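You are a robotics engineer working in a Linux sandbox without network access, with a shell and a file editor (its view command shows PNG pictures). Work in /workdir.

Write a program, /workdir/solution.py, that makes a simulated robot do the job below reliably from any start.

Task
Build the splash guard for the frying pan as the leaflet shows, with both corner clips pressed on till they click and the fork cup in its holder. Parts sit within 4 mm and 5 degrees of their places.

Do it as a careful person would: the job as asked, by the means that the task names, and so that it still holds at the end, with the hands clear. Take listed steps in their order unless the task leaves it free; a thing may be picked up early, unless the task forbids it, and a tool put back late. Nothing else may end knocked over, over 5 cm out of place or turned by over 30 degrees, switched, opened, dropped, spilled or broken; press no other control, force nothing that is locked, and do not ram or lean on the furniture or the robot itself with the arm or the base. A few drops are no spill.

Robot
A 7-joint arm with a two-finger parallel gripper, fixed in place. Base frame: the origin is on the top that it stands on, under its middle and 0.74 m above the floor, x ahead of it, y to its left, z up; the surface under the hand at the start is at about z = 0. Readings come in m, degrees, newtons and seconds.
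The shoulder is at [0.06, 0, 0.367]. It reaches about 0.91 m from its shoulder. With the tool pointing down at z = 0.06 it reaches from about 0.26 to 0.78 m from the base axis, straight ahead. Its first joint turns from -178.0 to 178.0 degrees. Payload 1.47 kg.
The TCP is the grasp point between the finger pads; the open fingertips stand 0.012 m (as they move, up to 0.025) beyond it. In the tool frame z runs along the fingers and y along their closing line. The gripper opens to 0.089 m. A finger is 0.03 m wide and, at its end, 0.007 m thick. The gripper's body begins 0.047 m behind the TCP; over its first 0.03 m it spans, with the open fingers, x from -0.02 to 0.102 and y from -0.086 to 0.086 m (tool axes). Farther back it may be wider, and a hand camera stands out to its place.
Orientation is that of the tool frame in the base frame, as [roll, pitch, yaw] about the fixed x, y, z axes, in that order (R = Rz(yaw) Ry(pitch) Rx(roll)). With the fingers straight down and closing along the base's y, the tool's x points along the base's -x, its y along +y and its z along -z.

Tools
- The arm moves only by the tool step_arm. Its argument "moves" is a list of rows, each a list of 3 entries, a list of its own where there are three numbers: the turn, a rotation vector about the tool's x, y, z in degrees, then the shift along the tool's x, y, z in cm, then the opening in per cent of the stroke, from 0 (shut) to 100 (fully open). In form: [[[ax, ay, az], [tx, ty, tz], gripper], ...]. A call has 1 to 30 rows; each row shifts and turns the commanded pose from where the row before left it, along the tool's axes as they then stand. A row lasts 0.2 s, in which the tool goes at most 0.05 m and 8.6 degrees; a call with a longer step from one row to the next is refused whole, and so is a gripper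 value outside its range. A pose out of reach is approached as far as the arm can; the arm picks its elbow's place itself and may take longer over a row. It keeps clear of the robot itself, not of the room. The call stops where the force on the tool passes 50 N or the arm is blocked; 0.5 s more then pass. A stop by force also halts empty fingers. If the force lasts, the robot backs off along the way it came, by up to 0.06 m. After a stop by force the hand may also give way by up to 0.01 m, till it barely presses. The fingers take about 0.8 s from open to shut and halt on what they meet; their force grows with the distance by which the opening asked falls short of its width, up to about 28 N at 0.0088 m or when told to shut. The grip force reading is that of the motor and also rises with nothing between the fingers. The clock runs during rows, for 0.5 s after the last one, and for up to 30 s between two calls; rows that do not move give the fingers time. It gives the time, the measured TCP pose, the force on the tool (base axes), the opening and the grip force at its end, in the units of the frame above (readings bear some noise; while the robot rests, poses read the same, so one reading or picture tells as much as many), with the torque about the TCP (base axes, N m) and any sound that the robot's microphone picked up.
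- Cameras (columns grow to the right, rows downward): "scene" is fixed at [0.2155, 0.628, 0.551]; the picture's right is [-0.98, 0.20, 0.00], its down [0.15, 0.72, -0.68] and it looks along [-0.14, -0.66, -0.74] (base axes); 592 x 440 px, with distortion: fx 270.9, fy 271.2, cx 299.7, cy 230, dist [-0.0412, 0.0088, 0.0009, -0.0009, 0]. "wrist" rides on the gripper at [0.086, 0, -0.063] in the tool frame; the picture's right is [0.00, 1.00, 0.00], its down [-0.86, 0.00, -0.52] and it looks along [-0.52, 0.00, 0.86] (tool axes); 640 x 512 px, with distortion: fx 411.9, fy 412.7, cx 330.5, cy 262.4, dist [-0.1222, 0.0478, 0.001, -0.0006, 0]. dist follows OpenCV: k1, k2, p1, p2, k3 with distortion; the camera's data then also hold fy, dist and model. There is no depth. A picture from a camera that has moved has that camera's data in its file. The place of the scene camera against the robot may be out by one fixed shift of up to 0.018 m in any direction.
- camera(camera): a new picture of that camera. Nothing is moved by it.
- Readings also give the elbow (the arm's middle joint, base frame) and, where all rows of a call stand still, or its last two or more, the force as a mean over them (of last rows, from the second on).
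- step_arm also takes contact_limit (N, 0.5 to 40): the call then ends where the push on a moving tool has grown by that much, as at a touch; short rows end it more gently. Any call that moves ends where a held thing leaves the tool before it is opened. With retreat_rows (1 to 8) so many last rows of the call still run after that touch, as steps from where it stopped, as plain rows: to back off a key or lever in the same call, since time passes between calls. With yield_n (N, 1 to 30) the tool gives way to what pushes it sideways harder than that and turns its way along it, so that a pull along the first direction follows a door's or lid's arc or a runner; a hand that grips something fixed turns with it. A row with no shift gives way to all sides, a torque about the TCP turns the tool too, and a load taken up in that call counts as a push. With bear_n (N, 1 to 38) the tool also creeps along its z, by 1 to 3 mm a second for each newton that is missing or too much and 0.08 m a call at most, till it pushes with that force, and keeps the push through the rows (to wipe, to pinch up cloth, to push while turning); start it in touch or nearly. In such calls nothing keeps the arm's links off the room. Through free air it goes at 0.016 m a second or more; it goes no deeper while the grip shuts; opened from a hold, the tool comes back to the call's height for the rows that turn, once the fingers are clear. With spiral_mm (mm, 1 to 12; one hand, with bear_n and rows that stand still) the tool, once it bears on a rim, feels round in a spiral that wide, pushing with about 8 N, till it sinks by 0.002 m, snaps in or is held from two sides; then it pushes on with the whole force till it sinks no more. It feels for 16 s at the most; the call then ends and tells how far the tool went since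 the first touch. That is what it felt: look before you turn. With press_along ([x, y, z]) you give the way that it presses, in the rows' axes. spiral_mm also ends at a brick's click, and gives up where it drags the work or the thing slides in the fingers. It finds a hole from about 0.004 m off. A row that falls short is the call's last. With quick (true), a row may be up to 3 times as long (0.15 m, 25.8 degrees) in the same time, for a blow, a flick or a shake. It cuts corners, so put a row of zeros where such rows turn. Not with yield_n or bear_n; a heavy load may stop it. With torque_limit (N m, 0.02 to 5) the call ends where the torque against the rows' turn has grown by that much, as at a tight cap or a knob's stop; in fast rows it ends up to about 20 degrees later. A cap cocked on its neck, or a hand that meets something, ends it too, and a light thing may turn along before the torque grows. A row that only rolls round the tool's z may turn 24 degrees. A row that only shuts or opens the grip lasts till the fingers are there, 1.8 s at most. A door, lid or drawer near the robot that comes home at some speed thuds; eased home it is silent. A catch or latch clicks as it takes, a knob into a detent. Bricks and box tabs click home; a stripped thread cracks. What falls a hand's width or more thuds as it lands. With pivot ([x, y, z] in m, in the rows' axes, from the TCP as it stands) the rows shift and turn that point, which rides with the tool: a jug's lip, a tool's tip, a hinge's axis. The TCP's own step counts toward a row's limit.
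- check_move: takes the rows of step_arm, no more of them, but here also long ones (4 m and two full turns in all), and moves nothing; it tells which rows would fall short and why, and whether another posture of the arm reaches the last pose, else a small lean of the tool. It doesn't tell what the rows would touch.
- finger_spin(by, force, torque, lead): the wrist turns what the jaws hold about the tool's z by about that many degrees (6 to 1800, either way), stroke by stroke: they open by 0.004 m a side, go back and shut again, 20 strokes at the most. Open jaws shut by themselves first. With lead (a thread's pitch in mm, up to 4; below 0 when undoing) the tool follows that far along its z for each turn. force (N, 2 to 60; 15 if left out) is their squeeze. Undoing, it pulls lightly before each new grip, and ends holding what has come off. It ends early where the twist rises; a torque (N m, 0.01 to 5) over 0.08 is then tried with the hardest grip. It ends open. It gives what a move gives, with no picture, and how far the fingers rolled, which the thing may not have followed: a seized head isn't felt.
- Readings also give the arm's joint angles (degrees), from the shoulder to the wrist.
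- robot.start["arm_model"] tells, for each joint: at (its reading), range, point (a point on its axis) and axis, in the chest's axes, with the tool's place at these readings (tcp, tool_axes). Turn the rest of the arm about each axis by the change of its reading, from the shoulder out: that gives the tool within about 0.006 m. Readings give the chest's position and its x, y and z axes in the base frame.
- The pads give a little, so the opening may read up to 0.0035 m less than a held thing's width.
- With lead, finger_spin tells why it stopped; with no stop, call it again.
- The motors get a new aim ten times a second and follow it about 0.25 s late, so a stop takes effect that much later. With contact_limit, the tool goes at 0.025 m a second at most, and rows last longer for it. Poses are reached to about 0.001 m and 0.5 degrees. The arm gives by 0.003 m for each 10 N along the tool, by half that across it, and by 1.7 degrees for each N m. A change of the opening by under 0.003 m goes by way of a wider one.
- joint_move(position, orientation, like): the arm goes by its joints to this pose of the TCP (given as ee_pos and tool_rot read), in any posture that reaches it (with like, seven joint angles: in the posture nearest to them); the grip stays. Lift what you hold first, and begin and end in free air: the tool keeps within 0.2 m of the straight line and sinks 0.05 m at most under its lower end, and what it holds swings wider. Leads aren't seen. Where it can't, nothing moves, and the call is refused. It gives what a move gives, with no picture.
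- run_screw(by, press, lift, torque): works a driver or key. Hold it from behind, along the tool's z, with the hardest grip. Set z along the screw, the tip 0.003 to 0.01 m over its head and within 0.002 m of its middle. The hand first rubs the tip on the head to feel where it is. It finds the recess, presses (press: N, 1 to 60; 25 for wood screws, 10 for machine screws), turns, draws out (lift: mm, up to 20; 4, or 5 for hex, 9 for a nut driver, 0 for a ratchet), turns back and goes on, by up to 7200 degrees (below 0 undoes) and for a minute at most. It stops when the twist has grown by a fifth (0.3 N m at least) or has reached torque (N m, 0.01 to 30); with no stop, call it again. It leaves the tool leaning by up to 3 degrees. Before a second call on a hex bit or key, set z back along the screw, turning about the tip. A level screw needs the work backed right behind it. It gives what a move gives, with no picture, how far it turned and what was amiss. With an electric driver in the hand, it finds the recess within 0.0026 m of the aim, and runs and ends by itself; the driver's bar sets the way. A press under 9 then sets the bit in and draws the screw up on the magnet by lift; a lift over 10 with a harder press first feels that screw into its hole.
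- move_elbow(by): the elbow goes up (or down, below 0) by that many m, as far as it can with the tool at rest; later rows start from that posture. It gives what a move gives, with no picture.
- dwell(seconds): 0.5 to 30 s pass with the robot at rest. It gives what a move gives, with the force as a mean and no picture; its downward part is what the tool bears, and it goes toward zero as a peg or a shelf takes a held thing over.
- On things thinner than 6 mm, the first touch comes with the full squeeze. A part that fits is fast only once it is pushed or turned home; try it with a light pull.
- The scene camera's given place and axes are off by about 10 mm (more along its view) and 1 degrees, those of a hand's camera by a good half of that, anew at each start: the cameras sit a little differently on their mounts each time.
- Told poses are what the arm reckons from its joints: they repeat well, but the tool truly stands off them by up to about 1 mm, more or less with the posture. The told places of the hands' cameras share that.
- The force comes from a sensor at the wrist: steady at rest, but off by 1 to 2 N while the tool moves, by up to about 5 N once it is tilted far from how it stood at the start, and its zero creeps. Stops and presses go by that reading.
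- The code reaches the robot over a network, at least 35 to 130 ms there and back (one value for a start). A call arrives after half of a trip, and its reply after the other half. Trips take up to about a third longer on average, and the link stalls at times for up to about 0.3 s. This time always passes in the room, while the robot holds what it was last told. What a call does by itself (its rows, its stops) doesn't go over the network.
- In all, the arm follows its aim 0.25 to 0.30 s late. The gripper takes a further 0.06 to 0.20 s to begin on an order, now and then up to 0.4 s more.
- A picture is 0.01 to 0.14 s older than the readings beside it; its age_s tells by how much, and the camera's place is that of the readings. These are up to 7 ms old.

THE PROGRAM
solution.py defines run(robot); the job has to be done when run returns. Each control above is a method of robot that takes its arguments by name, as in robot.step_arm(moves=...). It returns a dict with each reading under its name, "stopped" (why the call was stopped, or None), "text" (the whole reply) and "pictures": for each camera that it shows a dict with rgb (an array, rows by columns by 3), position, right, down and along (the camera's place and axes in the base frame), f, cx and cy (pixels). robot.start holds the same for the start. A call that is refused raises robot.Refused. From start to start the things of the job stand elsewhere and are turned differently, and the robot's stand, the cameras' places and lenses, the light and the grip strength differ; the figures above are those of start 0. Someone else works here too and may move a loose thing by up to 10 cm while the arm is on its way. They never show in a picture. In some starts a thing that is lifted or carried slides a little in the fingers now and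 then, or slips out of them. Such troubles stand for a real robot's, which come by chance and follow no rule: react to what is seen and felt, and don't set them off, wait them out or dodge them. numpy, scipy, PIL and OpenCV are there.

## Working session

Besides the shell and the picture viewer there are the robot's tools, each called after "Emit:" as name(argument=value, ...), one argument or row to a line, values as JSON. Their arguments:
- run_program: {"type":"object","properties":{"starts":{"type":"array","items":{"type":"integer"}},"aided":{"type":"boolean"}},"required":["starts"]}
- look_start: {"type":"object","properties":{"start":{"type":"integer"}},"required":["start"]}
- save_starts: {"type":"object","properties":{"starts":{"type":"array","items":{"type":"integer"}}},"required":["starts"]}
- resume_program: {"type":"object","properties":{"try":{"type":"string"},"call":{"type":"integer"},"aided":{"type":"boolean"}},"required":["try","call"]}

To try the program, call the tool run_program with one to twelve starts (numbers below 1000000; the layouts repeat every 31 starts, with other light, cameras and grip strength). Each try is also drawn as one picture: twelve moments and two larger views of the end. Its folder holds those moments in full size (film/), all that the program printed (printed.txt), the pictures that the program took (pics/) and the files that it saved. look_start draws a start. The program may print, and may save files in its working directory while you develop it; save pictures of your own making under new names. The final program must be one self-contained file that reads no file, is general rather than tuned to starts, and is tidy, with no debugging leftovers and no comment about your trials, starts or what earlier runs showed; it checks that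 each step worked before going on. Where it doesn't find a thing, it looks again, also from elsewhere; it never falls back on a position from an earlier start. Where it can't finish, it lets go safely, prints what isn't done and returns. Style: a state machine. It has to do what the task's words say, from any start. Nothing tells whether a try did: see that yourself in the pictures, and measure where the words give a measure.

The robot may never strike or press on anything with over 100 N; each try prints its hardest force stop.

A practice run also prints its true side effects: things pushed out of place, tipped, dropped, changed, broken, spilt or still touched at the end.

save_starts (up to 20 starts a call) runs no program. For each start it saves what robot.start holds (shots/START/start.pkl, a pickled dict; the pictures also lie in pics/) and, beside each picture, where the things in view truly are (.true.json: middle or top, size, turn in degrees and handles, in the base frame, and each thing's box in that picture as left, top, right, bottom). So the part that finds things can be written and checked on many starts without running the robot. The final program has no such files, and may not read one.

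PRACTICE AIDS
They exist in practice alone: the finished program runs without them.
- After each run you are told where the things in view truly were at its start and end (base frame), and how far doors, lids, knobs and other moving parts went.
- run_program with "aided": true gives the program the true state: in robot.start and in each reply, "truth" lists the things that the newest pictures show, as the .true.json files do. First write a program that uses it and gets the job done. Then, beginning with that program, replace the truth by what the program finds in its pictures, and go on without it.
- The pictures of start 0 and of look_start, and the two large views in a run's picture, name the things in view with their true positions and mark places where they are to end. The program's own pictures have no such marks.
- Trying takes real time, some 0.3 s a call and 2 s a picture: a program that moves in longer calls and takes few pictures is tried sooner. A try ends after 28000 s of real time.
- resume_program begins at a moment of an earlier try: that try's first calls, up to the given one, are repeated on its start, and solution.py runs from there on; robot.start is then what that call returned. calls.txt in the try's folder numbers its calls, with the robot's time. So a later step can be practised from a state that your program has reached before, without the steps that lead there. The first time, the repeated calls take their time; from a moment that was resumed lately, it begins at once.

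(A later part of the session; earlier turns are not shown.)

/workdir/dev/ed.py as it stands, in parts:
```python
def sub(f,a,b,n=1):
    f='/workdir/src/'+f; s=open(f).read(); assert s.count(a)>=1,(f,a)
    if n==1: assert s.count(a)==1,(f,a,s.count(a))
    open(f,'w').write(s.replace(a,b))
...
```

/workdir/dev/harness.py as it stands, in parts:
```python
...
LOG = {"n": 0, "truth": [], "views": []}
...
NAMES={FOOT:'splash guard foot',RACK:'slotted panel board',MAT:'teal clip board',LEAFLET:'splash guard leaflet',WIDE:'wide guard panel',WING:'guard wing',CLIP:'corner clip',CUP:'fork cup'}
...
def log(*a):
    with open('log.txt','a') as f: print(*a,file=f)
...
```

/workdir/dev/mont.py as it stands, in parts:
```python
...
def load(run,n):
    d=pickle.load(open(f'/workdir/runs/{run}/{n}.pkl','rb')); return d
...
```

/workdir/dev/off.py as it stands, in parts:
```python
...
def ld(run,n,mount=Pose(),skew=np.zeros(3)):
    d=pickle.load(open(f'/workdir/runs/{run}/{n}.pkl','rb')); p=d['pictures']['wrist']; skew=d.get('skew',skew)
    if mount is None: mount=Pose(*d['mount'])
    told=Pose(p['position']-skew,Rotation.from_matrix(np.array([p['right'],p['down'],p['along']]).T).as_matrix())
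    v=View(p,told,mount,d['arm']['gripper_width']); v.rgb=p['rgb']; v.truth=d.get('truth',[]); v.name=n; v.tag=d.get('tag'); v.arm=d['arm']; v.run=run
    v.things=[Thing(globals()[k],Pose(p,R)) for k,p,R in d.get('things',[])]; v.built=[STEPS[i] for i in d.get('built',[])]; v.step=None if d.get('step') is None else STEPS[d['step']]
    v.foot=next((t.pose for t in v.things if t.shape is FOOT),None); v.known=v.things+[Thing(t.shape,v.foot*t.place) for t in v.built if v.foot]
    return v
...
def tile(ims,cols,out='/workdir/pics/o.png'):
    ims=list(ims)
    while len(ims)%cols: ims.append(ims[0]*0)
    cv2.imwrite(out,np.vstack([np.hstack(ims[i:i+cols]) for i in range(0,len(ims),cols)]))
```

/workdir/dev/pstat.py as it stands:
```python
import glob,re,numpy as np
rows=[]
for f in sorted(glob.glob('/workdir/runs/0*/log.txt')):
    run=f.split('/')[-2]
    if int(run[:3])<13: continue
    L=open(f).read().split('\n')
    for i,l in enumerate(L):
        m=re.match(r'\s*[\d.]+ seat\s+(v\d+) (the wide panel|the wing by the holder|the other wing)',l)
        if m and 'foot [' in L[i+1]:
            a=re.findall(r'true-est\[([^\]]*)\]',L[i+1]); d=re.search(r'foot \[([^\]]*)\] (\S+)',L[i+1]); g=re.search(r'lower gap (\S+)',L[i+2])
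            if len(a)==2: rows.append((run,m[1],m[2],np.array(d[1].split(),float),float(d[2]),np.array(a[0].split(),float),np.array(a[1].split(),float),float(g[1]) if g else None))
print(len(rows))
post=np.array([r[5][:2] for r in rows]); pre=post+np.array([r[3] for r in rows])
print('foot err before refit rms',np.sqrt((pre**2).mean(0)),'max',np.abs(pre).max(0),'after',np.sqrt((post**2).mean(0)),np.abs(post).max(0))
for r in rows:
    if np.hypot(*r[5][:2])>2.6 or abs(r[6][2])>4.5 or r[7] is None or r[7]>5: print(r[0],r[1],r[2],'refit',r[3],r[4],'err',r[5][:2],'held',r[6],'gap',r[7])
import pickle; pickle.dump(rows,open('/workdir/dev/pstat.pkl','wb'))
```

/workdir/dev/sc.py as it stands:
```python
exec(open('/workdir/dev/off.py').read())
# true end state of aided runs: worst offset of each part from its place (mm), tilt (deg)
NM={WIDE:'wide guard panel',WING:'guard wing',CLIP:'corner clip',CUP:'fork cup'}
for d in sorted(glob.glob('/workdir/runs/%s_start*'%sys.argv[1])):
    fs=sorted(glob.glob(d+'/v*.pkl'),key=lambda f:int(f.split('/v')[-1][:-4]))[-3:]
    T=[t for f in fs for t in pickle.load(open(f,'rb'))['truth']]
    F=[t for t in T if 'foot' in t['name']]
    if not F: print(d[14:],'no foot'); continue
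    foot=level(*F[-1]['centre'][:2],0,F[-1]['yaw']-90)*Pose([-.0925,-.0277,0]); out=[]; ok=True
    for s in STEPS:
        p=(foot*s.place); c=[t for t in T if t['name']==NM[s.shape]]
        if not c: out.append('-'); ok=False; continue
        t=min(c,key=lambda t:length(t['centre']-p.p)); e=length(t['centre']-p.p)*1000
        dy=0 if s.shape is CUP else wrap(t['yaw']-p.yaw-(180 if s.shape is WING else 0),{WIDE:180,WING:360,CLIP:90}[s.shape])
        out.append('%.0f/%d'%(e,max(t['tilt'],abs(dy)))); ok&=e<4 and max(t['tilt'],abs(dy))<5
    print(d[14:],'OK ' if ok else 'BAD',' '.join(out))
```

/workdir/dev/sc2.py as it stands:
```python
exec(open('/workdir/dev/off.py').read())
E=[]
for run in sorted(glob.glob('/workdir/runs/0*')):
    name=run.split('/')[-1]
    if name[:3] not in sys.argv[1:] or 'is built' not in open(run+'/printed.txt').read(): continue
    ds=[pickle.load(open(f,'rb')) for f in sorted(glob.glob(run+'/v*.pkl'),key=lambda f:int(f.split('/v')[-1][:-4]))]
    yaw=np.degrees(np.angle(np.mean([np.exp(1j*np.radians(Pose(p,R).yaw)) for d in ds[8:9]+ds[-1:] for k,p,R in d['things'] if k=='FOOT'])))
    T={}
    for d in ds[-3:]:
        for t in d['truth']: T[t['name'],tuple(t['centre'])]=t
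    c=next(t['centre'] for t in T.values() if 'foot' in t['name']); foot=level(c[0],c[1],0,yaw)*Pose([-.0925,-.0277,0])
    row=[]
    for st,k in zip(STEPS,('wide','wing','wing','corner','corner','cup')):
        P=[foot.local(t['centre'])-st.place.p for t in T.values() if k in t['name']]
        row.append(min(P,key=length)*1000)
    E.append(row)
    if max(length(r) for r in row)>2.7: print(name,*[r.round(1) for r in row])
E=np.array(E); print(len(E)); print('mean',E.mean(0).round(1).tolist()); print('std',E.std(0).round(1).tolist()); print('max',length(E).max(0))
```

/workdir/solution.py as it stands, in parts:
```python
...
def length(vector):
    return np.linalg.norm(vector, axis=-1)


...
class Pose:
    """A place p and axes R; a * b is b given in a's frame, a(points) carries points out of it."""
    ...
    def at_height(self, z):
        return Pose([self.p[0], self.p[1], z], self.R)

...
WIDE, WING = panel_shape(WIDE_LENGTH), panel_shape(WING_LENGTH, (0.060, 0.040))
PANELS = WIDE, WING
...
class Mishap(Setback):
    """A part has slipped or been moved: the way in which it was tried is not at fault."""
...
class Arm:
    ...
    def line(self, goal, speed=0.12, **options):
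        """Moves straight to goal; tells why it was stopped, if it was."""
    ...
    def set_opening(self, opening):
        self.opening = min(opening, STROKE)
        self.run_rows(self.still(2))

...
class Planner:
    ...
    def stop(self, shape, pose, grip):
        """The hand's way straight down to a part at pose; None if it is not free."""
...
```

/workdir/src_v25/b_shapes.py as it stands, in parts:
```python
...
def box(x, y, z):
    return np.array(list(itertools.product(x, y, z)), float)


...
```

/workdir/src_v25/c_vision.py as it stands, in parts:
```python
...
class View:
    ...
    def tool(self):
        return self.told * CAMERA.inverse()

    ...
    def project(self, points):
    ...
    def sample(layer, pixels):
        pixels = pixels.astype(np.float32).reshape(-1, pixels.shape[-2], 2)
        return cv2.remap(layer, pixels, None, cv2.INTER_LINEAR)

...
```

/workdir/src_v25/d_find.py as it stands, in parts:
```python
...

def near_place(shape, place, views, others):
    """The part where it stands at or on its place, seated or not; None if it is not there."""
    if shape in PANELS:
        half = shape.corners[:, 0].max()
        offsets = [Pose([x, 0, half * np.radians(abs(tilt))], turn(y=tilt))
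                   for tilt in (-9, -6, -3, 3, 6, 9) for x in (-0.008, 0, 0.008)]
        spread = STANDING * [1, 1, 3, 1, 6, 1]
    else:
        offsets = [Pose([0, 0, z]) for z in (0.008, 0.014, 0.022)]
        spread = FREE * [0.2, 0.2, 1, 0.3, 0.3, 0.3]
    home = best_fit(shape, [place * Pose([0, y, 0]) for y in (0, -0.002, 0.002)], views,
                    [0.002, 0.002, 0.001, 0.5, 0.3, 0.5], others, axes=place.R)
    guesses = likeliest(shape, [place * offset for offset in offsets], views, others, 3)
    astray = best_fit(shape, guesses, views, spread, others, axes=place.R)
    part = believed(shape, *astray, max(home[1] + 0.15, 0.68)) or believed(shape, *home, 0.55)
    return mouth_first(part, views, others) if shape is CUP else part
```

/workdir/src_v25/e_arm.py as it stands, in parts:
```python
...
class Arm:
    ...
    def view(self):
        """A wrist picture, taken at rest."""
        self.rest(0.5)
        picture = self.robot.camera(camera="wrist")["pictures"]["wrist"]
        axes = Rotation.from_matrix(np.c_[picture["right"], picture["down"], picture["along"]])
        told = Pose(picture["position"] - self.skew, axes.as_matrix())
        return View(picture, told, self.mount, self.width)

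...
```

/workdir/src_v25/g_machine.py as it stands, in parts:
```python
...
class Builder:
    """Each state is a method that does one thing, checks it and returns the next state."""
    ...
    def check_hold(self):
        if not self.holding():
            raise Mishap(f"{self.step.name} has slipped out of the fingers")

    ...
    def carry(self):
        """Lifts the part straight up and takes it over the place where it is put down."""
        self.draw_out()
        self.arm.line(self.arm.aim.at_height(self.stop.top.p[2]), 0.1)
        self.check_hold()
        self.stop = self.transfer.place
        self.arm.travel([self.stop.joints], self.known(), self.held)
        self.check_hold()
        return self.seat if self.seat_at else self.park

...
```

Emit:
run_program(
  starts=[248,249,250,251,252,253,254,255,256,257,258,259],
  aided=true,
)

```text
start 248: the program ran to its end; ended at 347 s after 179 calls; force stops 0; side effects: none; picture: runs/026_start248/film.png
truly, at the start (base frame, m): splash guard foot middle [0.35, 0.228, 0.033], turned 90.0 degrees; wide guard panel middle [0.383, -0.115, 0.083], turned 2.0 degrees; guard wing middle [0.38, -0.06, 0.083], turned -178.0 degrees; guard wing middle [0.378, -0.005, 0.083], turned -178.0 degrees; fork cup middle [0.514, 0.417, 0.043], turned -136.0 degrees; corner clip middle [0.425, 0.476, 0.02], turned 83.0 degrees; corner clip middle [0.219, 0.468, 0.012], turned -19.0 degrees; splash guard leaflet middle [0.029, 0.47, 0.133], turned 85.0 degrees; teal clip board middle [0.37, 0.508, 0.004], turned 90.0 degrees
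truly, at the end (base frame, m): splash guard foot middle [0.35, 0.228, 0.033], turned 90.0 degrees; wide guard panel middle [0.258, 0.201, 0.091], turned 90.0 degrees; guard wing middle [0.355, 0.066, 0.091], turned -180.0 degrees; guard wing middle [0.355, 0.336, 0.091], turned -180.0 degrees; fork cup middle [0.393, 0.379, 0.053], turned -180.0 degrees; corner clip middle [0.258, 0.066, 0.164], turned 0.0 degrees; corner clip middle [0.258, 0.336, 0.164], turned 0.0 degrees
grip: the fork cup is not where it was
The splash guard is built.

start 249: the program ran to its end; ended at 316 s after 157 calls; force stops 0; side effects: none; picture: runs/026_start249/film.png
truly, at the start (base frame, m): splash guard foot middle [0.357, 0.285, 0.033], turned 84.0 degrees; wide guard panel middle [0.367, -0.083, 0.083], turned 0.0 degrees; guard wing middle [0.367, -0.028, 0.083], turned 180.0 degrees; guard wing middle [0.367, 0.027, 0.083], turned 180.0 degrees; fork cup middle [0.293, 0.537, 0.051], turned -56.0 degrees; corner clip middle [0.521, 0.616, 0.012], turned 144.0 degrees; corner clip middle [0.415, 0.597, 0.02], turned 97.0 degrees; slotted panel board middle [0.367, -0.03, 0.019], turned 90.0 degrees
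truly, at the end (base frame, m): splash guard foot middle [0.357, 0.285, 0.033], turned 84.0 degrees; wide guard panel middle [0.262, 0.268, 0.091], turned 83.0 degrees; guard wing middle [0.344, 0.123, 0.091], turned 174.0 degrees; guard wing middle [0.373, 0.391, 0.091], turned 174.0 degrees; fork cup middle [0.416, 0.431, 0.053], turned -78.0 degrees; corner clip middle [0.247, 0.134, 0.164], turned -96.0 degrees; corner clip middle [0.278, 0.403, 0.164], turned 83.0 degrees
The splash guard is built.

start 250: the program ran to its end; ended at 522 s after 264 calls; force stops 0; side effects: none; picture: runs/026_start250/film.png
truly, at the start (base frame, m): splash guard foot middle [0.312, 0.227, 0.033], turned 80.0 degrees; wide guard panel middle [0.299, -0.129, 0.083], turned -3.0 degrees; guard wing middle [0.301, -0.074, 0.083], turned 177.0 degrees; guard wing middle [0.304, -0.019, 0.083], turned 177.0 degrees; fork cup middle [0.192, 0.587, 0.043], turned -41.0 degrees; corner clip middle [0.34, 0.632, 0.012], turned -160.0 degrees; corner clip middle [0.43, 0.669, 0.012], turned 155.0 degrees; teal clip board middle [0.337, 0.516, 0.004], turned 91.0 degrees; splash guard leaflet middle [-0.037, 0.483, 0.133], turned 104.0 degrees
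truly, at the end (base frame, m): splash guard foot middle [0.312, 0.227, 0.033], turned 80.0 degrees; wide guard panel middle [0.217, 0.216, 0.091], turned 80.0 degrees; guard wing middle [0.335, 0.332, 0.091], turned 170.0 degrees; guard wing middle [0.289, 0.066, 0.091], turned 170.0 degrees; fork cup middle [0.379, 0.369, 0.053], turned -96.0 degrees; corner clip middle [0.24, 0.349, 0.164], turned 171.0 degrees; corner clip middle [0.195, 0.083, 0.164], turned -100.0 degrees
carry: the wide panel has slipped out of the fingers
carry: the wing by the holder has slipped out of the fingers
carry: the wing by the holder has slipped out of the fingers
carry: the wing by the holder has slipped out of the fingers
The splash guard is built.

start 251: the program ran to its end; ended at 315 s after 159 calls; force stops 0; side effects: none; picture: runs/026_start251/film.png
truly, at the start (base frame, m): splash guard foot middle [0.264, 0.189, 0.033], turned 92.0 degrees; wide guard panel middle [0.274, -0.183, 0.083], turned 3.0 degrees; guard wing middle [0.271, -0.128, 0.083], turned -177.0 degrees; guard wing middle [0.269, -0.073, 0.083], turned -177.0 degrees; fork cup middle [0.427, 0.48, 0.043], turned 38.0 degrees; corner clip middle [0.105, 0.367, 0.012], turned -148.0 degrees; corner clip middle [0.412, 0.373, 0.012], turned 107.0 degrees; teal clip board middle [0.27, 0.458, 0.004], turned 90.0 degrees; splash guard leaflet middle [-0.078, 0.434, 0.133], turned 103.0 degrees
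truly, at the end (base frame, m): splash guard foot middle [0.264, 0.189, 0.033], turned 92.0 degrees; wide guard panel middle [0.173, 0.158, 0.091], turned 93.0 degrees; guard wing middle [0.265, 0.297, 0.091], turned -178.0 degrees; guard wing middle [0.276, 0.027, 0.091], turned -178.0 degrees; fork cup middle [0.301, 0.343, 0.053], turned 25.0 degrees; corner clip middle [0.179, 0.023, 0.164], turned 93.0 degrees; corner clip middle [0.167, 0.293, 0.164], turned 92.0 degrees
The splash guard is built.

start 252: the program ran to its end; ended at 320 s after 158 calls; force stops 0; side effects: none; picture: runs/026_start252/film.png
truly, at the start (base frame, m): splash guard foot middle [0.367, 0.282, 0.033], turned 92.0 degrees; wide guard panel middle [0.344, -0.08, 0.083], turned -5.0 degrees; guard wing middle [0.349, -0.026, 0.083], turned 175.0 degrees; guard wing middle [0.354, 0.029, 0.083], turned 175.0 degrees; fork cup middle [0.286, 0.578, 0.051], turned -12.0 degrees; corner clip middle [0.36, 0.726, 0.012], turned -10.0 degrees; corner clip middle [0.516, 0.413, 0.012], turned 77.0 degrees; slotted panel board middle [0.348, -0.028, 0.019], turned 85.0 degrees
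truly, at the end (base frame, m): splash guard foot middle [0.367, 0.282, 0.033], turned 92.0 degrees; wide guard panel middle [0.276, 0.251, 0.091], turned 92.0 degrees; guard wing middle [0.377, 0.12, 0.091], turned -178.0 degrees; guard wing middle [0.368, 0.39, 0.091], turned -178.0 degrees; fork cup middle [0.406, 0.434, 0.053], turned -41.0 degrees; corner clip middle [0.28, 0.117, 0.164], turned 2.0 degrees; corner clip middle [0.272, 0.386, 0.164], turned 92.0 degrees
The splash guard is built.

start 253: the program ran to its end; ended at 484 s after 255 calls; force stops 0; side effects: none; picture: runs/026_start253/film.png
truly, at the start (base frame, m): splash guard foot middle [0.296, 0.322, 0.033], turned 91.0 degrees; wide guard panel middle [0.323, -0.032, 0.083], turned 3.0 degrees; guard wing middle [0.32, 0.023, 0.083], turned -177.0 degrees; guard wing middle [0.316, 0.078, 0.083], turned -177.0 degrees; fork cup middle [0.385, 0.608, 0.051], turned -130.0 degrees; corner clip middle [0.163, 0.638, 0.012], turned 111.0 degrees; corner clip middle [0.471, 0.462, 0.012], turned -121.0 degrees; splash guard leaflet middle [-0.066, 0.549, 0.133], turned 88.0 degrees; teal clip board middle [0.324, 0.603, 0.004], turned 91.0 degrees
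truly, at the end (base frame, m): splash guard foot middle [0.296, 0.322, 0.033], turned 91.0 degrees; wide guard panel middle [0.204, 0.294, 0.091], turned 90.0 degrees; guard wing middle [0.302, 0.159, 0.091], turned -179.0 degrees; guard wing middle [0.3, 0.429, 0.091], turned -179.0 degrees; fork cup middle [0.338, 0.473, 0.053], turned -155.0 degrees; corner clip middle [0.205, 0.159, 0.164], turned 91.0 degrees; corner clip middle [0.203, 0.429, 0.164], turned -89.0 degrees
carry: the other wing has slipped out of the fingers
grip: the fork cup is not where it was
carry: the fork cup has slipped out of the fingers
carry: the fork cup has slipped out of the fingers
The splash guard is built.

start 254: the program ran to its end; ended at 542 s after 272 calls; force stops 0; side effects: none; picture: runs/026_start254/film.png
truly, at the start (base frame, m): splash guard foot middle [0.248, 0.272, 0.033], turned -85.0 degrees; wide guard panel middle [0.304, -0.091, 0.083], turned -2.0 degrees; guard wing middle [0.306, -0.036, 0.083], turned 178.0 degrees; guard wing middle [0.308, 0.019, 0.083], turned 178.0 degrees; fork cup middle [0.137, 0.676, 0.043], turned -89.0 degrees; corner clip middle [0.324, 0.766, 0.012], turned 18.0 degrees; corner clip middle [0.45, 0.374, 0.012], turned -25.0 degrees; splash guard leaflet middle [-0.051, 0.52, 0.133], turned 93.0 degrees
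truly, at the end (base frame, m): splash guard foot middle [0.248, 0.272, 0.033], turned -85.0 degrees; wide guard panel middle [0.338, 0.309, 0.091], turned 95.0 degrees; guard wing middle [0.23, 0.433, 0.091], turned 6.0 degrees; guard wing middle [0.255, 0.164, 0.091], turned 5.0 degrees; fork cup middle [0.221, 0.117, 0.053], turned -113.0 degrees; corner clip middle [0.326, 0.443, 0.164], turned 5.0 degrees; corner clip middle [0.351, 0.174, 0.164], turned 5.0 degrees
seat: the wing by the holder does not go into its place
carry: the other clip has slipped out of the fingers
The splash guard is built.

start 255: the program ran to its end; ended at 309 s after 157 calls; force stops 0; side effects: none; picture: runs/026_start255/film.png
truly, at the start (base frame, m): splash guard foot middle [0.296, 0.332, 0.033], turned 89.0 degrees; wide guard panel middle [0.345, -0.045, 0.083], turned 8.0 degrees; guard wing middle [0.337, 0.009, 0.083], turned -172.0 degrees; guard wing middle [0.33, 0.064, 0.083], turned -172.0 degrees; fork cup middle [0.347, 0.734, 0.043], turned -38.0 degrees; corner clip middle [0.455, 0.352, 0.012], turned -86.0 degrees; corner clip middle [0.446, 0.548, 0.012], turned 139.0 degrees; slotted panel board middle [0.338, 0.007, 0.019], turned 98.0 degrees
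truly, at the end (base frame, m): splash guard foot middle [0.296, 0.332, 0.033], turned 89.0 degrees; wide guard panel middle [0.204, 0.307, 0.091], turned 89.0 degrees; guard wing middle [0.297, 0.169, 0.091], turned 179.0 degrees; guard wing middle [0.303, 0.439, 0.091], turned 179.0 degrees; fork cup middle [0.343, 0.482, 0.053], turned -144.0 degrees; corner clip middle [0.207, 0.442, 0.164], turned -90.0 degrees; corner clip middle [0.201, 0.172, 0.164], turned 89.0 degrees
The splash guard is built.

start 256: the program ran to its end; ended at 354 s after 179 calls; force stops 0; side effects: none; picture: runs/026_start256/film.png
truly, at the start (base frame, m): splash guard foot middle [0.347, 0.269, 0.033], turned 85.0 degrees; wide guard panel middle [0.369, -0.081, 0.083], turned -1.0 degrees; guard wing middle [0.369, -0.026, 0.083], turned 179.0 degrees; guard wing middle [0.37, 0.029, 0.083], turned 179.0 degrees; fork cup middle [0.301, 0.567, 0.051], turned 4.0 degrees; corner clip middle [0.433, 0.52, 0.02], turned 80.0 degrees; corner clip middle [0.511, 0.289, 0.012], turned 1.0 degrees; teal clip board middle [0.38, 0.555, 0.004], turned 87.0 degrees; slotted panel board middle [0.369, -0.029, 0.019], turned 89.0 degrees
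truly, at the end (base frame, m): splash guard foot middle [0.347, 0.269, 0.033], turned 85.0 degrees; wide guard panel middle [0.253, 0.251, 0.091], turned 85.0 degrees; guard wing middle [0.337, 0.107, 0.091], turned 175.0 degrees; guard wing middle [0.362, 0.376, 0.091], turned 175.0 degrees; fork cup middle [0.403, 0.416, 0.053], turned -32.0 degrees; corner clip middle [0.241, 0.117, 0.164], turned 85.0 degrees; corner clip middle [0.266, 0.386, 0.164], turned -5.0 degrees
grip: the other clip is not where it was
The splash guard is built.

start 257: the program ran to its end; ended at 324 s after 157 calls; force stops 0; side effects: none; picture: runs/026_start257/film.png
truly, at the start (base frame, m): splash guard foot middle [0.338, 0.283, 0.033], turned 88.0 degrees; wide guard panel middle [0.32, -0.076, 0.083], turned 6.0 degrees; guard wing middle [0.314, -0.021, 0.083], turned -174.0 degrees; guard wing middle [0.309, 0.034, 0.083], turned -174.0 degrees; fork cup middle [0.334, 0.535, 0.051], turned 10.0 degrees; corner clip middle [0.48, 0.505, 0.012], turned -34.0 degrees; corner clip middle [0.169, 0.497, 0.012], turned 36.0 degrees; splash guard leaflet middle [-0.024, 0.51, 0.133], turned 102.0 degrees; teal clip board middle [0.32, 0.558, 0.004], turned 90.0 degrees
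truly, at the end (base frame, m): splash guard foot middle [0.338, 0.283, 0.033], turned 88.0 degrees; wide guard panel middle [0.246, 0.26, 0.091], turned 88.0 degrees; guard wing middle [0.337, 0.12, 0.091], turned 178.0 degrees; guard wing middle [0.346, 0.39, 0.091], turned 178.0 degrees; fork cup middle [0.387, 0.432, 0.053], turned -8.0 degrees; corner clip middle [0.24, 0.125, 0.164], turned -2.0 degrees; corner clip middle [0.251, 0.395, 0.164], turned -2.0 degrees
The splash guard is built.

start 258: the program ran to its end; ended at 355 s after 180 calls; force stops 0; side effects: none; picture: runs/026_start258/film.png
truly, at the start (base frame, m): splash guard foot middle [0.3, 0.328, 0.033], turned 90.0 degrees; wide guard panel middle [0.309, -0.047, 0.083], turned -7.0 degrees; guard wing middle [0.315, 0.008, 0.083], turned 173.0 degrees; guard wing middle [0.321, 0.063, 0.083], turned 173.0 degrees; fork cup middle [0.19, 0.74, 0.043], turned 137.0 degrees; corner clip middle [0.463, 0.425, 0.012], turned 47.0 degrees; corner clip middle [0.478, 0.5, 0.012], turned -92.0 degrees; teal clip board middle [0.292, 0.614, 0.004], turned 104.0 degrees
truly, at the end (base frame, m): splash guard foot middle [0.3, 0.328, 0.033], turned 90.0 degrees; wide guard panel middle [0.208, 0.301, 0.091], turned 90.0 degrees; guard wing middle [0.305, 0.166, 0.091], turned 180.0 degrees; guard wing middle [0.305, 0.436, 0.091], turned 180.0 degrees; fork cup middle [0.344, 0.479, 0.053], turned 2.0 degrees; corner clip middle [0.208, 0.166, 0.164], turned 0.0 degrees; corner clip middle [0.208, 0.436, 0.164], turned 0.0 degrees
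grip: the clip by the holder is not where it was
The splash guard is built.

start 259: the program ran to its end; ended at 312 s after 157 calls; force stops 0; side effects: none; picture: runs/026_start259/film.png
truly, at the start (base frame, m): splash guard foot middle [0.355, 0.229, 0.033], turned -1.0 degrees; wide guard panel middle [0.355, -0.105, 0.083], turned -12.0 degrees; guard wing middle [0.366, -0.051, 0.083], turned 168.0 degrees; guard wing middle [0.377, 0.003, 0.083], turned 168.0 degrees; fork cup middle [0.436, 0.628, 0.043], turned 127.0 degrees; corner clip middle [0.394, 0.451, 0.02], turned 73.0 degrees; corner clip middle [0.518, 0.44, 0.012], turned -104.0 degrees; splash guard leaflet middle [0.017, 0.484, 0.133], turned 89.0 degrees; teal clip board middle [0.345, 0.492, 0.004], turned 80.0 degrees
truly, at the end (base frame, m): splash guard foot middle [0.355, 0.229, 0.033], turned -1.0 degrees; wide guard panel middle [0.33, 0.321, 0.091], turned -1.0 degrees; guard wing middle [0.193, 0.229, 0.091], turned 89.0 degrees; guard wing middle [0.463, 0.223, 0.091], turned 89.0 degrees; fork cup middle [0.505, 0.183, 0.053], turned 171.0 degrees; corner clip middle [0.465, 0.318, 0.164], turned 88.0 degrees; corner clip middle [0.195, 0.324, 0.164], turned -91.0 degrees
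The splash guard is built.
```

```bash
cd /workdir && python3 dev/sc.py 026 | cut -c10- | tr '\n' ';'; echo; grep -B9 -A16 'does not go' runs/026_start254/log.txt | cut -c1-175; python3 dev/sc2.py 025 026 | tail -1
```

```text
248 OK  1/0 1/0 1/0 1/0 1/0 1/0;249 OK  1/1 1/0 0/0 2/1 2/0 1/0;250 OK  1/0 0/0 1/0 1/1 2/0 2/0;251 OK  0/1 1/0 2/0 1/0 2/1 1/0;252 OK  0/0 1/0 1/0 1/0 1/0 2/0;253 OK  1/1 2/0 1/0 2/0 2/0 2/0;254 OK  1/1 2/0 1/1 2/1 1/1 3/0;255 OK  1/0 1/0 0/0 2/1 1/0 2/0;256 OK  2/0 2/0 0/0 3/0 2/0 1/0;257 OK  2/0 0/0 1/0 2/0 1/0 1/0;258 OK  1/0 1/0 1/0 1/0 1/0 1/0;259 OK  1/0 1/0 1/0 2/1 1/0 1/0;
 100.1 plan     v13 the wing by the holder
   from [0.309 0.017 0.084] tilt 2 to [0.255 0.163 0.091] lean 2 0 cost 23 
 100.1 approach v13 the wing by the holder
   over v13 [ 0.   0.9 -0. ] 0.94 true-est[-0.8 0.8 -1.2] tilt 2/2
 109.4 grip     v14 the wing by the holder
   width 0.003 held [0.144 0.    0.923]
 116.9 carry    v14 the wing by the holder
 123.7 seat     v14 the wing by the holder
   foot [-0.431  0.411] 0.08 true-est[-0.1 1.1 -0.0] tilt 0/0 | held [0.1 0.  0.9] [0. 0. 0.] true-est[0.4 -1.2 -40.7] tilt 0/1
   !! Setback the wing by the holder does not go into its place [0.253, 0.1632, 0.3501] 0.003
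 133.1 recover  v15 the wing by the holder
   lower gap 39.3 xy [-0.019  0.171] F [0.2, 0.1, 0.8]  stopped in row 8: the force on the tool chang
 155.3 search   v15 the wing by the holder
   foot [ 0.742 -0.336] -0.05 true-est[-0.8 1.3 -0.0] tilt 0/0
   at_place the wing by the holder none
   find guard wing ('guard wing', array([0.309, 0.015, 0.084]), 0, 0.92, 'true-est[-0.7 1.2 -0.7] tilt 0/0')
 174.0 examine  v19 the wing by the holder
   face v19 [-0.2 -0.1 -0. ] 0.88 true-est[-0.7 1.7 -1.5] tilt 3/2
   face v19 [ 0.1 -0.6 -0. ] 0.95 true-est[-0.8 1.8 -0.7] tilt 1/0
 179.0 plan     v20 the wing by the holder
   from [0.309 0.014 0.084] tilt 1 to [0.255 0.163 0.091] lean 1 0 cost 51 
 179.0 approach v20 the wing by the holder
   over v20 [ 0.   0.4 -0. ] 0.95 true-est[-0.8 1.4 -0.7] tilt 1/0
 188.9 grip     v21 the wing by the holder
   width 0.003 held [-0.463 -0.     0.031]
 196.4 carry    v21 the wing by the holder
max [1.85 1.77 1.62 2.13 1.86 1.86]
```

```bash
cd /workdir && grep -l "Not done: the wide\|Not done: the wing\|Not done: the other wing" runs/0*/printed.txt | grep -v "025_\|00[0-9]_" | while read f; do echo $f; head -3 $f | cut -c1-110; done; python3 dev/pstat.py | head -2; cat > dev/t18.py <<'E'
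exec(open('/workdir/dev/off.py').read())
rows=pickle.load(open('/workdir/dev/pstat.pkl','rb'))
rows=[r for r in rows if int(r[0][:3])>=14]
big=[r for r in rows if r[6][2]<-15]; small=[r for r in rows if r[6][2]>-15][::14]
ims=[]
for r in big+small[:30-len(big)]:
    v=ld(r[0],r[1],None); c=int(v.project(v.tool([[0,0,0]]))[0,0])
    im=(255*(v.rgb[262:,c-50:c+50,::-1]/255.)**.7).astype(np.uint8).copy()
    cv2.putText(im,'%d'%-r[6][2],(2,18),0,.6,(0,255,255),2); ims.append(im)
tile(ims,15)
E
python3 dev/t18.py
```

```text
runs/011_start3/printed.txt
plan: there is no grip that brings the other wing to its place
plan: there is no grip that brings the other wing to its place
plan: there is no grip that brings the other wing to its place
runs/013_start4/printed.txt
carry: the wide panel has slipped out of the fingers
carry: the wide panel has slipped out of the fingers
carry: the wing by the holder has slipped out of the fingers
runs/013_start6/printed.txt
examine: the wide panel is not where it was
examine: the wide panel is not where it was
examine: the wide panel is not where it was
runs/013_start7/printed.txt
examine: the wide panel is not where it was
examine: the wide panel is not where it was
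search: the wide panel is nowhere to be seen
runs/014_start22/printed.txt
survey: there is no free way for the arm
survey: there is no free way for the arm
survey: there is no free way for the arm
runs/014_start26/printed.txt
carry: the wing by the holder has slipped out of the fingers
plan: there is no grip that brings the wing by the holder to its place
plan: there is no grip that brings the wing by the holder to its place
runs/016_start34/printed.txt
examine: the wide panel is not where it was
examine: the wide panel is not where it was
search: the wide panel is nowhere to be seen
runs/018_start57/printed.txt
carry: the fork cup has slipped out of the fingers
examine: the fork cup is not where it was
approach: the fork cup is not where it was
runs/024_start246/printed.txt
seat: the wide panel does not go into its place
recover: the held thing left the tool; the commanded pose is now the measured one
search: the wide panel is nowhere to be seen
304
foot err before refit rms [0.96361087 1.02136544] max [3.363 3.172] after [0.9734637  1.05350293] [4.  3.6]
```

View /workdir/pics/o.png

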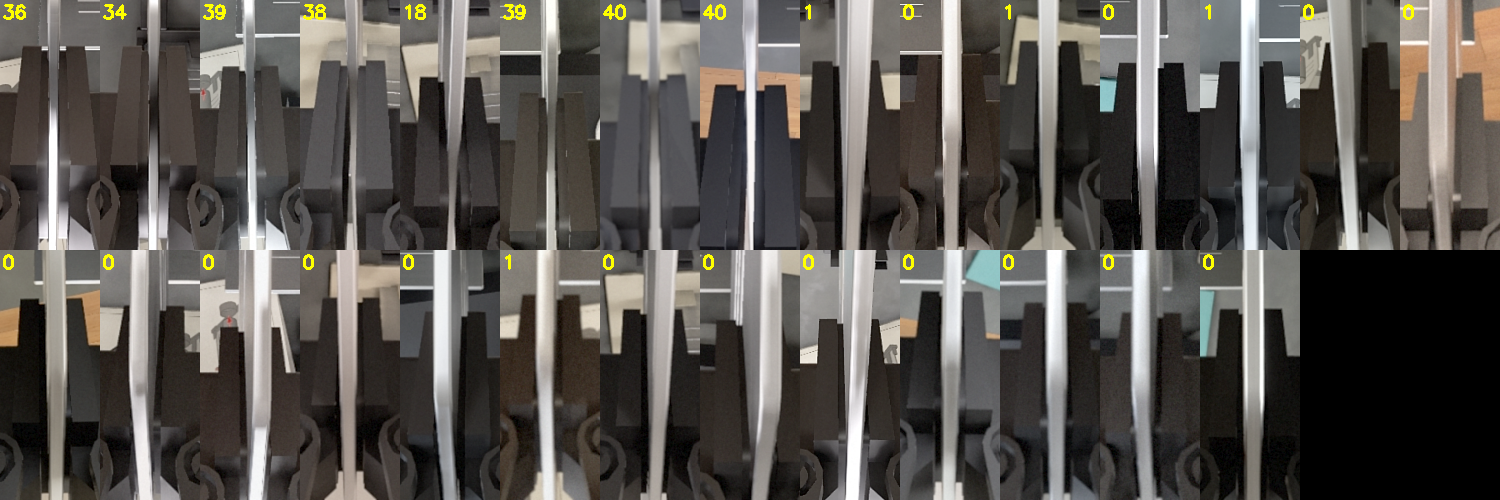

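```bash
cd /workdir && cat > dev/t18.py <<'E'
exec(open('/workdir/dev/off.py').read())
rows=pickle.load(open('/workdir/dev/pstat.pkl','rb'))
rows=[r for r in rows if int(r[0][:3])>=14]
def edge_width(view,xs,z=-0.02):
    grid=box(xs,np.linspace(-0.006,0.006,61),(z,)).reshape(-1,61,3)
    shades=np.exp(view.sample(view.grey,view.project(view.tool(grid))))
    dark=np.minimum(shades[:,:8].mean(1),shades[:,-8:].mean(1))
    dark=np.percentile(shades,20,axis=1)
    return np.median((shades>((dark+shades.max(1))/2)[:,None]).sum(1))*0.0002
R=[]
for r in rows:
    v=ld(r[0],r[1],None)
    if not R: print(v.project(v.tool([[x,0,-.02] for x in (.04,.03,.02,.01,0)])))
    R.append((-r[6][2],*[edge_width(v,np.linspace(a,b,9))*1000 for a,b in ((.036,.028),(.032,.02),(.03,.012),(.022,.01))],r[0],r[1]))
for k in range(1,5):
    print(k,'slid',sorted((round(x[k],1),round(x[0])) for x in R if x[0]>15),'\n   normal lowest',sorted((round(x[k],1),round(x[0])) for x in R if x[0]<=15)[:8],'median',np.median([x[k] for x in R]))
E
python3 dev/t18.py | sed 's/np.float64//g'
```

```text
[[363.46 366.46]
 [361.33 415.19]
 [359.5  455.18]
 [357.92 488.48]
 [356.57 516.63]]
1 slid [((0.8), 39), ((1.0), 41), ((1.2), 18), ((1.2), 37), ((1.4), 39), ((1.4), 40), ((1.4), 40), ((4.0), 34)] 
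   normal lowest [((1.6), 1), ((1.6), 11), ((1.8), 0), ((2.0), 8), ((2.2), 4), ((2.2), 5), ((2.4), -1), ((2.4), 0)] median 3.0
2 slid [((0.8), 39), ((1.0), 41), ((1.2), 18), ((1.4), 34), ((1.4), 37), ((1.4), 40), ((1.6), 39), ((1.6), 40)] 
   normal lowest [((1.0), 0), ((1.4), 11), ((2.0), 8), ((2.2), 0), ((2.2), 1), ((2.2), 2), ((2.2), 4), ((2.2), 4)] median 2.8
3 slid [((0.8), 39), ((1.0), 41), ((1.2), 18), ((1.4), 37), ((1.4), 40), ((1.6), 34), ((1.6), 40), ((1.8), 39)] 
   normal lowest [((0.0), -1), ((0.0), 0), ((0.0), 0), ((0.0), 1), ((0.0), 2), ((0.0), 2), ((1.2), 11), ((1.4), 1)] median 2.6000000000000005
4 slid [((0.0), 40), ((0.0), 41), ((0.8), 39), ((1.2), 18), ((1.6), 34), ((1.6), 37), ((1.8), 39), ((1.8), 40)] 
   normal lowest [((0.0), -1), ((0.0), 0), ((0.0), 0), ((0.0), 0), ((0.0), 0), ((0.0), 0), ((0.0), 0), ((0.0), 0)] median 2.6000000000000005
```

```bash
cd /workdir && cat > dev/tmp.py <<'E'
exec(open('/workdir/dev/ed.py').read())
sub('d_find.py','''def near_place(''','''def edge_width(view):
    """How wide a held panel's top edge looks between the dark fingers: it thins as it slides."""
    grid = box(np.linspace(0.024, 0.034, 9), np.linspace(-0.006, 0.006, 61), (-0.02,))
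    shades = np.exp(view.sample(view.grey, view.project(view.tool(grid.reshape(9, 61, 3)))))
    dark, light = np.percentile(shades, (20, 100), axis=1)
    return np.median((shades > (dark + light)[:, None] / 2).mean(1))


def near_place(''')
sub('g_machine.py','''        self.draw_out()
        self.arm.line(self.arm.aim.at_height(self.stop.top.p[2]), 0.1)
        self.check_hold()
''','''        edge = self.held.shape in PANELS and edge_width(self.arm.view())
        self.draw_out()
        self.arm.line(self.arm.aim.at_height(self.stop.top.p[2]), 0.1)
        self.check_hold()
        if edge and edge_width(self.arm.view()) < 0.68 * edge:
            raise Mishap(f"{self.step.name} has slid down to the fingertips")
''')
E
python3 dev/tmp.py; cat >> dev/harness.py <<'E'
_ew=edge_width
def edge_width(view):
    w=_ew(view); T=[t['centre'][2] for t in LOG['truth'] if t['name'] in (NAMES[WIDE],NAMES[WING]) and length((np.array(t['centre'])-view.tool.p)[:2])<.03]
    log('   edge %.1f'%(w*12.2),view.name,'under tcp',[round((view.tool.p[2]-z)*1000) for z in T]); return w
E
cat > dev/slides.py <<'E'

_draw=Builder.draw_out; SLID=set(); RNG=np.random.default_rng()
def draw_out(self):
    if self.step.shape in PANELS and self.step not in SLID:
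        SLID.add(self.step); h=RNG.uniform(.03,.04); log('   SLIDE test',round(h,3))
        self.arm.set_opening(.007); self.arm.line(self.arm.aim*Pose([0,0,-h])); self.arm.set_opening(0)
    _draw(self)
Builder.draw_out=draw_out
_choose=Builder.choose
def choose(self):
    nxt=_choose(self); return nxt if self.step and self.step.shape in PANELS else None
choose.__name__='choose'; Builder.choose=choose
E
./mk.sh && cat dev/slides.py >> solution.py
```

```text
1766 solution.py
```

Emit:
run_program(
  starts=[260,261,262,263,264,265],
  aided=true,
)

```text
start 260: the program ran to its end; ended at 377 s after 215 calls; force stops 0; side effects: none; picture: runs/027_start260/film.png
truly, at the start (base frame, m): splash guard foot middle [0.308, 0.264, 0.033], turned 89.0 degrees; wide guard panel middle [0.325, -0.084, 0.083], turned 1.0 degrees; guard wing middle [0.324, -0.029, 0.083], turned -179.0 degrees; guard wing middle [0.323, 0.026, 0.083], turned -179.0 degrees; fork cup middle [0.233, 0.766, 0.043], turned -85.0 degrees; corner clip middle [0.464, 0.282, 0.012], turned -175.0 degrees; corner clip middle [0.477, 0.469, 0.012], turned -173.0 degrees; teal clip board middle [0.319, 0.547, 0.004], turned 96.0 degrees; slotted panel board middle [0.324, -0.032, 0.019], turned 91.0 degrees; splash guard leaflet middle [-0.071, 0.535, 0.133], turned 88.0 degrees
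truly, at the end (base frame, m): splash guard foot middle [0.308, 0.264, 0.033], turned 89.0 degrees; wide guard panel middle [0.216, 0.239, 0.091], turned 89.0 degrees; guard wing middle [0.309, 0.101, 0.091], turned 179.0 degrees; guard wing middle [0.315, 0.371, 0.091], turned 179.0 degrees; fork cup middle [0.233, 0.766, 0.043], turned -85.0 degrees; corner clip middle [0.464, 0.282, 0.012], turned -175.0 degrees; corner clip middle [0.477, 0.469, 0.012], turned -173.0 degrees; slotted panel board middle [0.324, -0.032, 0.019], turned 91.0 degrees
carry: the wide panel has slid down to the fingertips
seat: the wide panel has slipped out of the fingers
carry: the wing by the holder has slipped out of the fingers
carry: the other wing has slid down to the fingertips
Not done: the clip by the holder, the other clip, the fork cup

start 261: the program ran to its end; ended at 453 s after 247 calls; force stops 0; side effects: none; picture: runs/027_start261/film.png
truly, at the start (base frame, m): splash guard foot middle [0.325, 0.233, 0.033], turned -99.0 degrees; wide guard panel middle [0.351, -0.133, 0.083], turned -6.0 degrees; guard wing middle [0.357, -0.079, 0.083], turned 174.0 degrees; guard wing middle [0.362, -0.024, 0.083], turned 174.0 degrees; fork cup middle [0.235, 0.691, 0.043], turned -40.0 degrees; corner clip middle [0.492, 0.368, 0.012], turned 164.0 degrees; corner clip middle [0.515, 0.259, 0.012], turned -160.0 degrees; splash guard leaflet middle [-0.028, 0.458, 0.133], turned 73.0 degrees; teal clip board middle [0.37, 0.508, 0.004], turned 90.0 degrees
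truly, at the end (base frame, m): splash guard foot middle [0.325, 0.233, 0.033], turned -99.0 degrees; wide guard panel middle [0.42, 0.247, 0.091], turned 81.0 degrees; guard wing middle [0.346, 0.394, 0.091], turned -9.0 degrees; guard wing middle [0.304, 0.127, 0.091], turned -9.0 degrees; fork cup middle [0.235, 0.691, 0.043], turned -40.0 degrees; corner clip middle [0.492, 0.368, 0.012], turned 164.0 degrees; corner clip middle [0.515, 0.259, 0.012], turned -160.0 degrees; teal clip board middle [0.37, 0.508, 0.004], turned 90.0 degrees
carry: the wide panel has slid down to the fingertips
carry: the wide panel has slipped out of the fingers
carry: the wing by the holder has slid down to the fingertips
carry: the other wing has slid down to the fingertips
Not done: the clip by the holder, the other clip, the fork cup

start 262: the program ran to its end; ended at 836 s after 448 calls; force stops 0; side effects: none; picture: runs/027_start262/film.png
truly, at the start (base frame, m): splash guard foot middle [0.31, 0.227, 0.033], turned -104.0 degrees; wide guard panel middle [0.329, -0.139, 0.083], turned 2.0 degrees; guard wing middle [0.327, -0.084, 0.083], turned -178.0 degrees; guard wing middle [0.325, -0.029, 0.083], turned -178.0 degrees; fork cup middle [0.161, 0.548, 0.024], turned -90.0 degrees; corner clip middle [0.375, 0.476, 0.02], turned 83.0 degrees; corner clip middle [0.471, 0.564, 0.012], turned -28.0 degrees; splash guard leaflet middle [-0.037, 0.473, 0.133], turned 73.0 degrees; teal clip board middle [0.32, 0.508, 0.004], turned 90.0 degrees
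truly, at the end (base frame, m): splash guard foot middle [0.31, 0.227, 0.033], turned -104.0 degrees; wide guard panel middle [0.334, -0.14, 0.083], turned 1.0 degrees; guard wing middle [0.327, -0.083, 0.083], turned -178.0 degrees; guard wing middle [0.325, -0.028, 0.083], turned -178.0 degrees; fork cup middle [0.161, 0.548, 0.024], turned -90.0 degrees; corner clip middle [0.375, 0.476, 0.02], turned 83.0 degrees; corner clip middle [0.471, 0.564, 0.012], turned -28.0 degrees; slotted panel board middle [0.327, -0.086, 0.019], turned 92.0 degrees
carry: the wide panel has slid down to the fingertips
carry: the wide panel has slid down to the fingertips
carry: the wide panel has slid down to the fingertips
carry: the wide panel has slid down to the fingertips
carry: the wide panel has slid down to the fingertips
carry: the wide panel has slid down to the fingertips
carry: the wide panel has slid down to the fingertips
carry: the wide panel has slid down to the fingertips
carry: the wide panel has slid down to the fingertips
carry: the wide panel has slid down to the fingertips
carry: the wide panel has slid down to the fingertips
carry: the wide panel has slid down to the fingertips
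Not done: the wide panel, the wing by the holder, the other wing, the clip by the holder, the other clip, the fork cup

start 263: the program ran to its end; ended at 407 s after 219 calls; force stops 0; side effects: none; picture: runs/027_start263/film.png
truly, at the start (base frame, m): splash guard foot middle [0.318, 0.232, 0.033], turned 90.0 degrees; wide guard panel middle [0.315, -0.129, 0.083], turned -2.0 degrees; guard wing middle [0.316, -0.074, 0.083], turned 178.0 degrees; guard wing middle [0.318, -0.019, 0.083], turned 178.0 degrees; fork cup middle [0.247, 0.508, 0.051], turned 36.0 degrees; corner clip middle [0.3, 0.687, 0.012], turned -158.0 degrees; corner clip middle [0.474, 0.523, 0.012], turned -101.0 degrees; splash guard leaflet middle [-0.027, 0.447, 0.133], turned 106.0 degrees; teal clip board middle [0.328, 0.511, 0.004], turned 88.0 degrees
truly, at the end (base frame, m): splash guard foot middle [0.318, 0.232, 0.033], turned 90.0 degrees; wide guard panel middle [0.225, 0.204, 0.091], turned 90.0 degrees; guard wing middle [0.324, 0.069, 0.091], turned -180.0 degrees; guard wing middle [0.321, 0.339, 0.091], turned -180.0 degrees; fork cup middle [0.247, 0.508, 0.051], turned 36.0 degrees; corner clip middle [0.3, 0.687, 0.012], turned -158.0 degrees; corner clip middle [0.474, 0.523, 0.012], turned -101.0 degrees; slotted panel board middle [0.316, -0.077, 0.019], turned 88.0 degrees
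carry: the wide panel has slid down to the fingertips
carry: the wing by the holder has slid down to the fingertips
carry: the other wing has slid down to the fingertips
Not done: the clip by the holder, the other clip, the fork cup

start 264: the program ran to its end; ended at 407 s after 219 calls; force stops 0; side effects: none; picture: runs/027_start264/film.png
truly, at the start (base frame, m): splash guard foot middle [0.36, 0.176, 0.033], turned 96.0 degrees; wide guard panel middle [0.348, -0.187, 0.083], turned -4.0 degrees; guard wing middle [0.352, -0.132, 0.083], turned 176.0 degrees; guard wing middle [0.356, -0.077, 0.083], turned 176.0 degrees; fork cup middle [0.309, 0.438, 0.051], turned 160.0 degrees; corner clip middle [0.428, 0.422, 0.02], turned 86.0 degrees; corner clip middle [0.415, 0.571, 0.012], turned 112.0 degrees; splash guard leaflet middle [-0.021, 0.437, 0.133], turned 102.0 degrees; teal clip board middle [0.371, 0.452, 0.004], turned 93.0 degrees
truly, at the end (base frame, m): splash guard foot middle [0.36, 0.176, 0.033], turned 96.0 degrees; wide guard panel middle [0.271, 0.14, 0.091], turned 96.0 degrees; guard wing middle [0.381, 0.014, 0.091], turned -174.0 degrees; guard wing middle [0.352, 0.283, 0.091], turned -174.0 degrees; fork cup middle [0.309, 0.438, 0.051], turned 160.0 degrees; corner clip middle [0.428, 0.422, 0.02], turned 86.0 degrees; corner clip middle [0.415, 0.571, 0.012], turned 112.0 degrees; slotted panel board middle [0.352, -0.132, 0.019], turned 86.0 degrees
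carry: the wide panel has slid down to the fingertips
carry: the wing by the holder has slid down to the fingertips
carry: the other wing has slid down to the fingertips
Not done: the clip by the holder, the other clip, the fork cup

start 265: the program ran to its end; ended at 210 s after 111 calls; force stops 0; side effects: none; picture: runs/027_start265/film.png
truly, at the start (base frame, m): splash guard foot middle [0.329, 0.281, 0.033], turned -88.0 degrees; wide guard panel middle [0.396, -0.091, 0.083], turned 2.0 degrees; guard wing middle [0.395, -0.036, 0.083], turned -178.0 degrees; guard wing middle [0.393, 0.019, 0.083], turned -178.0 degrees; fork cup middle [0.506, 0.44, 0.043], turned 70.0 degrees; corner clip middle [0.508, 0.312, 0.012], turned 39.0 degrees; corner clip middle [0.49, 0.679, 0.012], turned 135.0 degrees; slotted panel board middle [0.395, -0.039, 0.019], turned 92.0 degrees; teal clip board middle [0.37, 0.558, 0.004], turned 90.0 degrees
truly, at the end (base frame, m): splash guard foot middle [0.329, 0.281, 0.033], turned -88.0 degrees; wide guard panel middle [0.421, 0.312, 0.091], turned 91.0 degrees; guard wing middle [0.322, 0.443, 0.091], turned 2.0 degrees; guard wing middle [0.329, 0.174, 0.091], turned 2.0 degrees; fork cup middle [0.506, 0.44, 0.043], turned 70.0 degrees; corner clip middle [0.508, 0.312, 0.012], turned 39.0 degrees; corner clip middle [0.49, 0.679, 0.012], turned 135.0 degrees; teal clip board middle [0.37, 0.558, 0.004], turned 90.0 degrees
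Not done: the clip by the holder, the other clip, the fork cup
```

```bash
cd /workdir && for d in runs/027_*; do echo $d $(grep -E "edge|SLIDE|lower|!!" $d/log.txt | sed -E 's/ v[0-9]+ under tcp//; s/lower gap ([-0-9.]+).*/gap \1 |/; s/!! (Mishap|Setback) (the [a-z ]*(panel|wing|holder)) /!!/; s/ \[0\.[0-9]+, .*//; s/SLIDE test/S/; s/has slid down to the fingertips/slid/' | tr -s ' ' | tr -d '\n'); done
```

```text
runs/027_start260 edge 2.6 [54] S 0.033 edge 1.2 [87] !!slid gap 32.4 | edge 2.4 [55] edge 2.4 [55] gap 162.0 | !!has slipped out of the fingers edge 2.8 [55] S 0.039 !!has slipped out of the fingers edge 2.8 [56] edge 2.4 [55] gap 0.5 | edge 2.6 [55] S 0.031 edge 1.0 [86] !!slid gap 30.5 | edge 2.6 [55] edge 2.6 [55] gap 0.0 |
runs/027_start261 edge 2.6 [56] S 0.031 edge 1.4 [88] !!slid gap 31.5 | edge 2.8 [57] !!has slipped out of the fingers edge 2.6 [57] edge 2.6 [56] gap 1.1 | edge 2.8 [55] S 0.035 edge 1.4 [91] !!slid gap 35.6 | edge 2.6 [56] edge 2.6 [55] gap 5.9 | edge 2.8 [56] S 0.037 edge 1.4 [94] !!slid gap 37.5 | edge 2.6 [57] edge 2.6 [57] gap 19.1 |
runs/027_start262 edge 2.4 [56] S 0.035 edge 0.8 [92] !!slid gap 35.2 | edge 2.6 [56] edge 1.0 [55] !!slid gap -0.1 | edge 2.6 [56] edge 1.0 [56] !!slid gap -0.0 | edge 2.4 [56] edge 1.0 [56] !!slid gap 0.3 | edge 2.4 [56] edge 1.0 [56] !!slid gap 0.2 | edge 2.6 [56] edge 0.8 [57] !!slid gap -0.1 | edge 2.6 [56] edge 1.0 [56] !!slid gap -0.1 | edge 2.4 [56] edge 1.0 [56] !!slid gap -0.0 | edge 2.6 [56] edge 1.0 [56] !!slid gap -0.0 | edge 2.4 [55] edge 1.0 [56] !!slid gap 0.1 | edge 2.4 [56] edge 1.2 [56] !!slid gap -0.1 | edge 2.6 [56] edge 0.8 [56] !!slid gap -0.4 |
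runs/027_start263 edge 2.8 [55] S 0.037 edge 0.8 [91] !!slid gap 36.5 | edge 2.8 [55] edge 2.6 [55] gap 0.7 | edge 2.6 [55] S 0.038 edge 0.8 [94] !!slid gap 38.2 | edge 2.8 [55] edge 2.8 [55] gap 0.3 | edge 3.0 [55] S 0.038 edge 0.8 [94] !!slid gap 38.2 | edge 2.6 [55] edge 2.8 [55] gap 0.0 |
runs/027_start264 edge 2.8 [54] S 0.033 edge 1.4 [87] !!slid gap 32.3 | edge 2.6 [55] edge 2.4 [55] gap 0.6 | edge 2.6 [54] S 0.034 edge 1.2 [87] !!slid gap 33.1 | edge 2.6 [55] edge 2.4 [55] gap 0.8 | edge 2.6 [54] S 0.03 edge 1.2 [84] !!slid gap 30.2 | edge 2.4 [56] edge 2.4 [56] gap -0.1 |
runs/027_start265 edge 2.6 [55] S 0.04 edge 8.2 [95] gap 39.9 | edge 2.6 [55] S 0.036 edge 7.6 [92] gap 36.7 | edge 2.6 [55] S 0.037 edge 7.8 [92] gap 37.2 |
```

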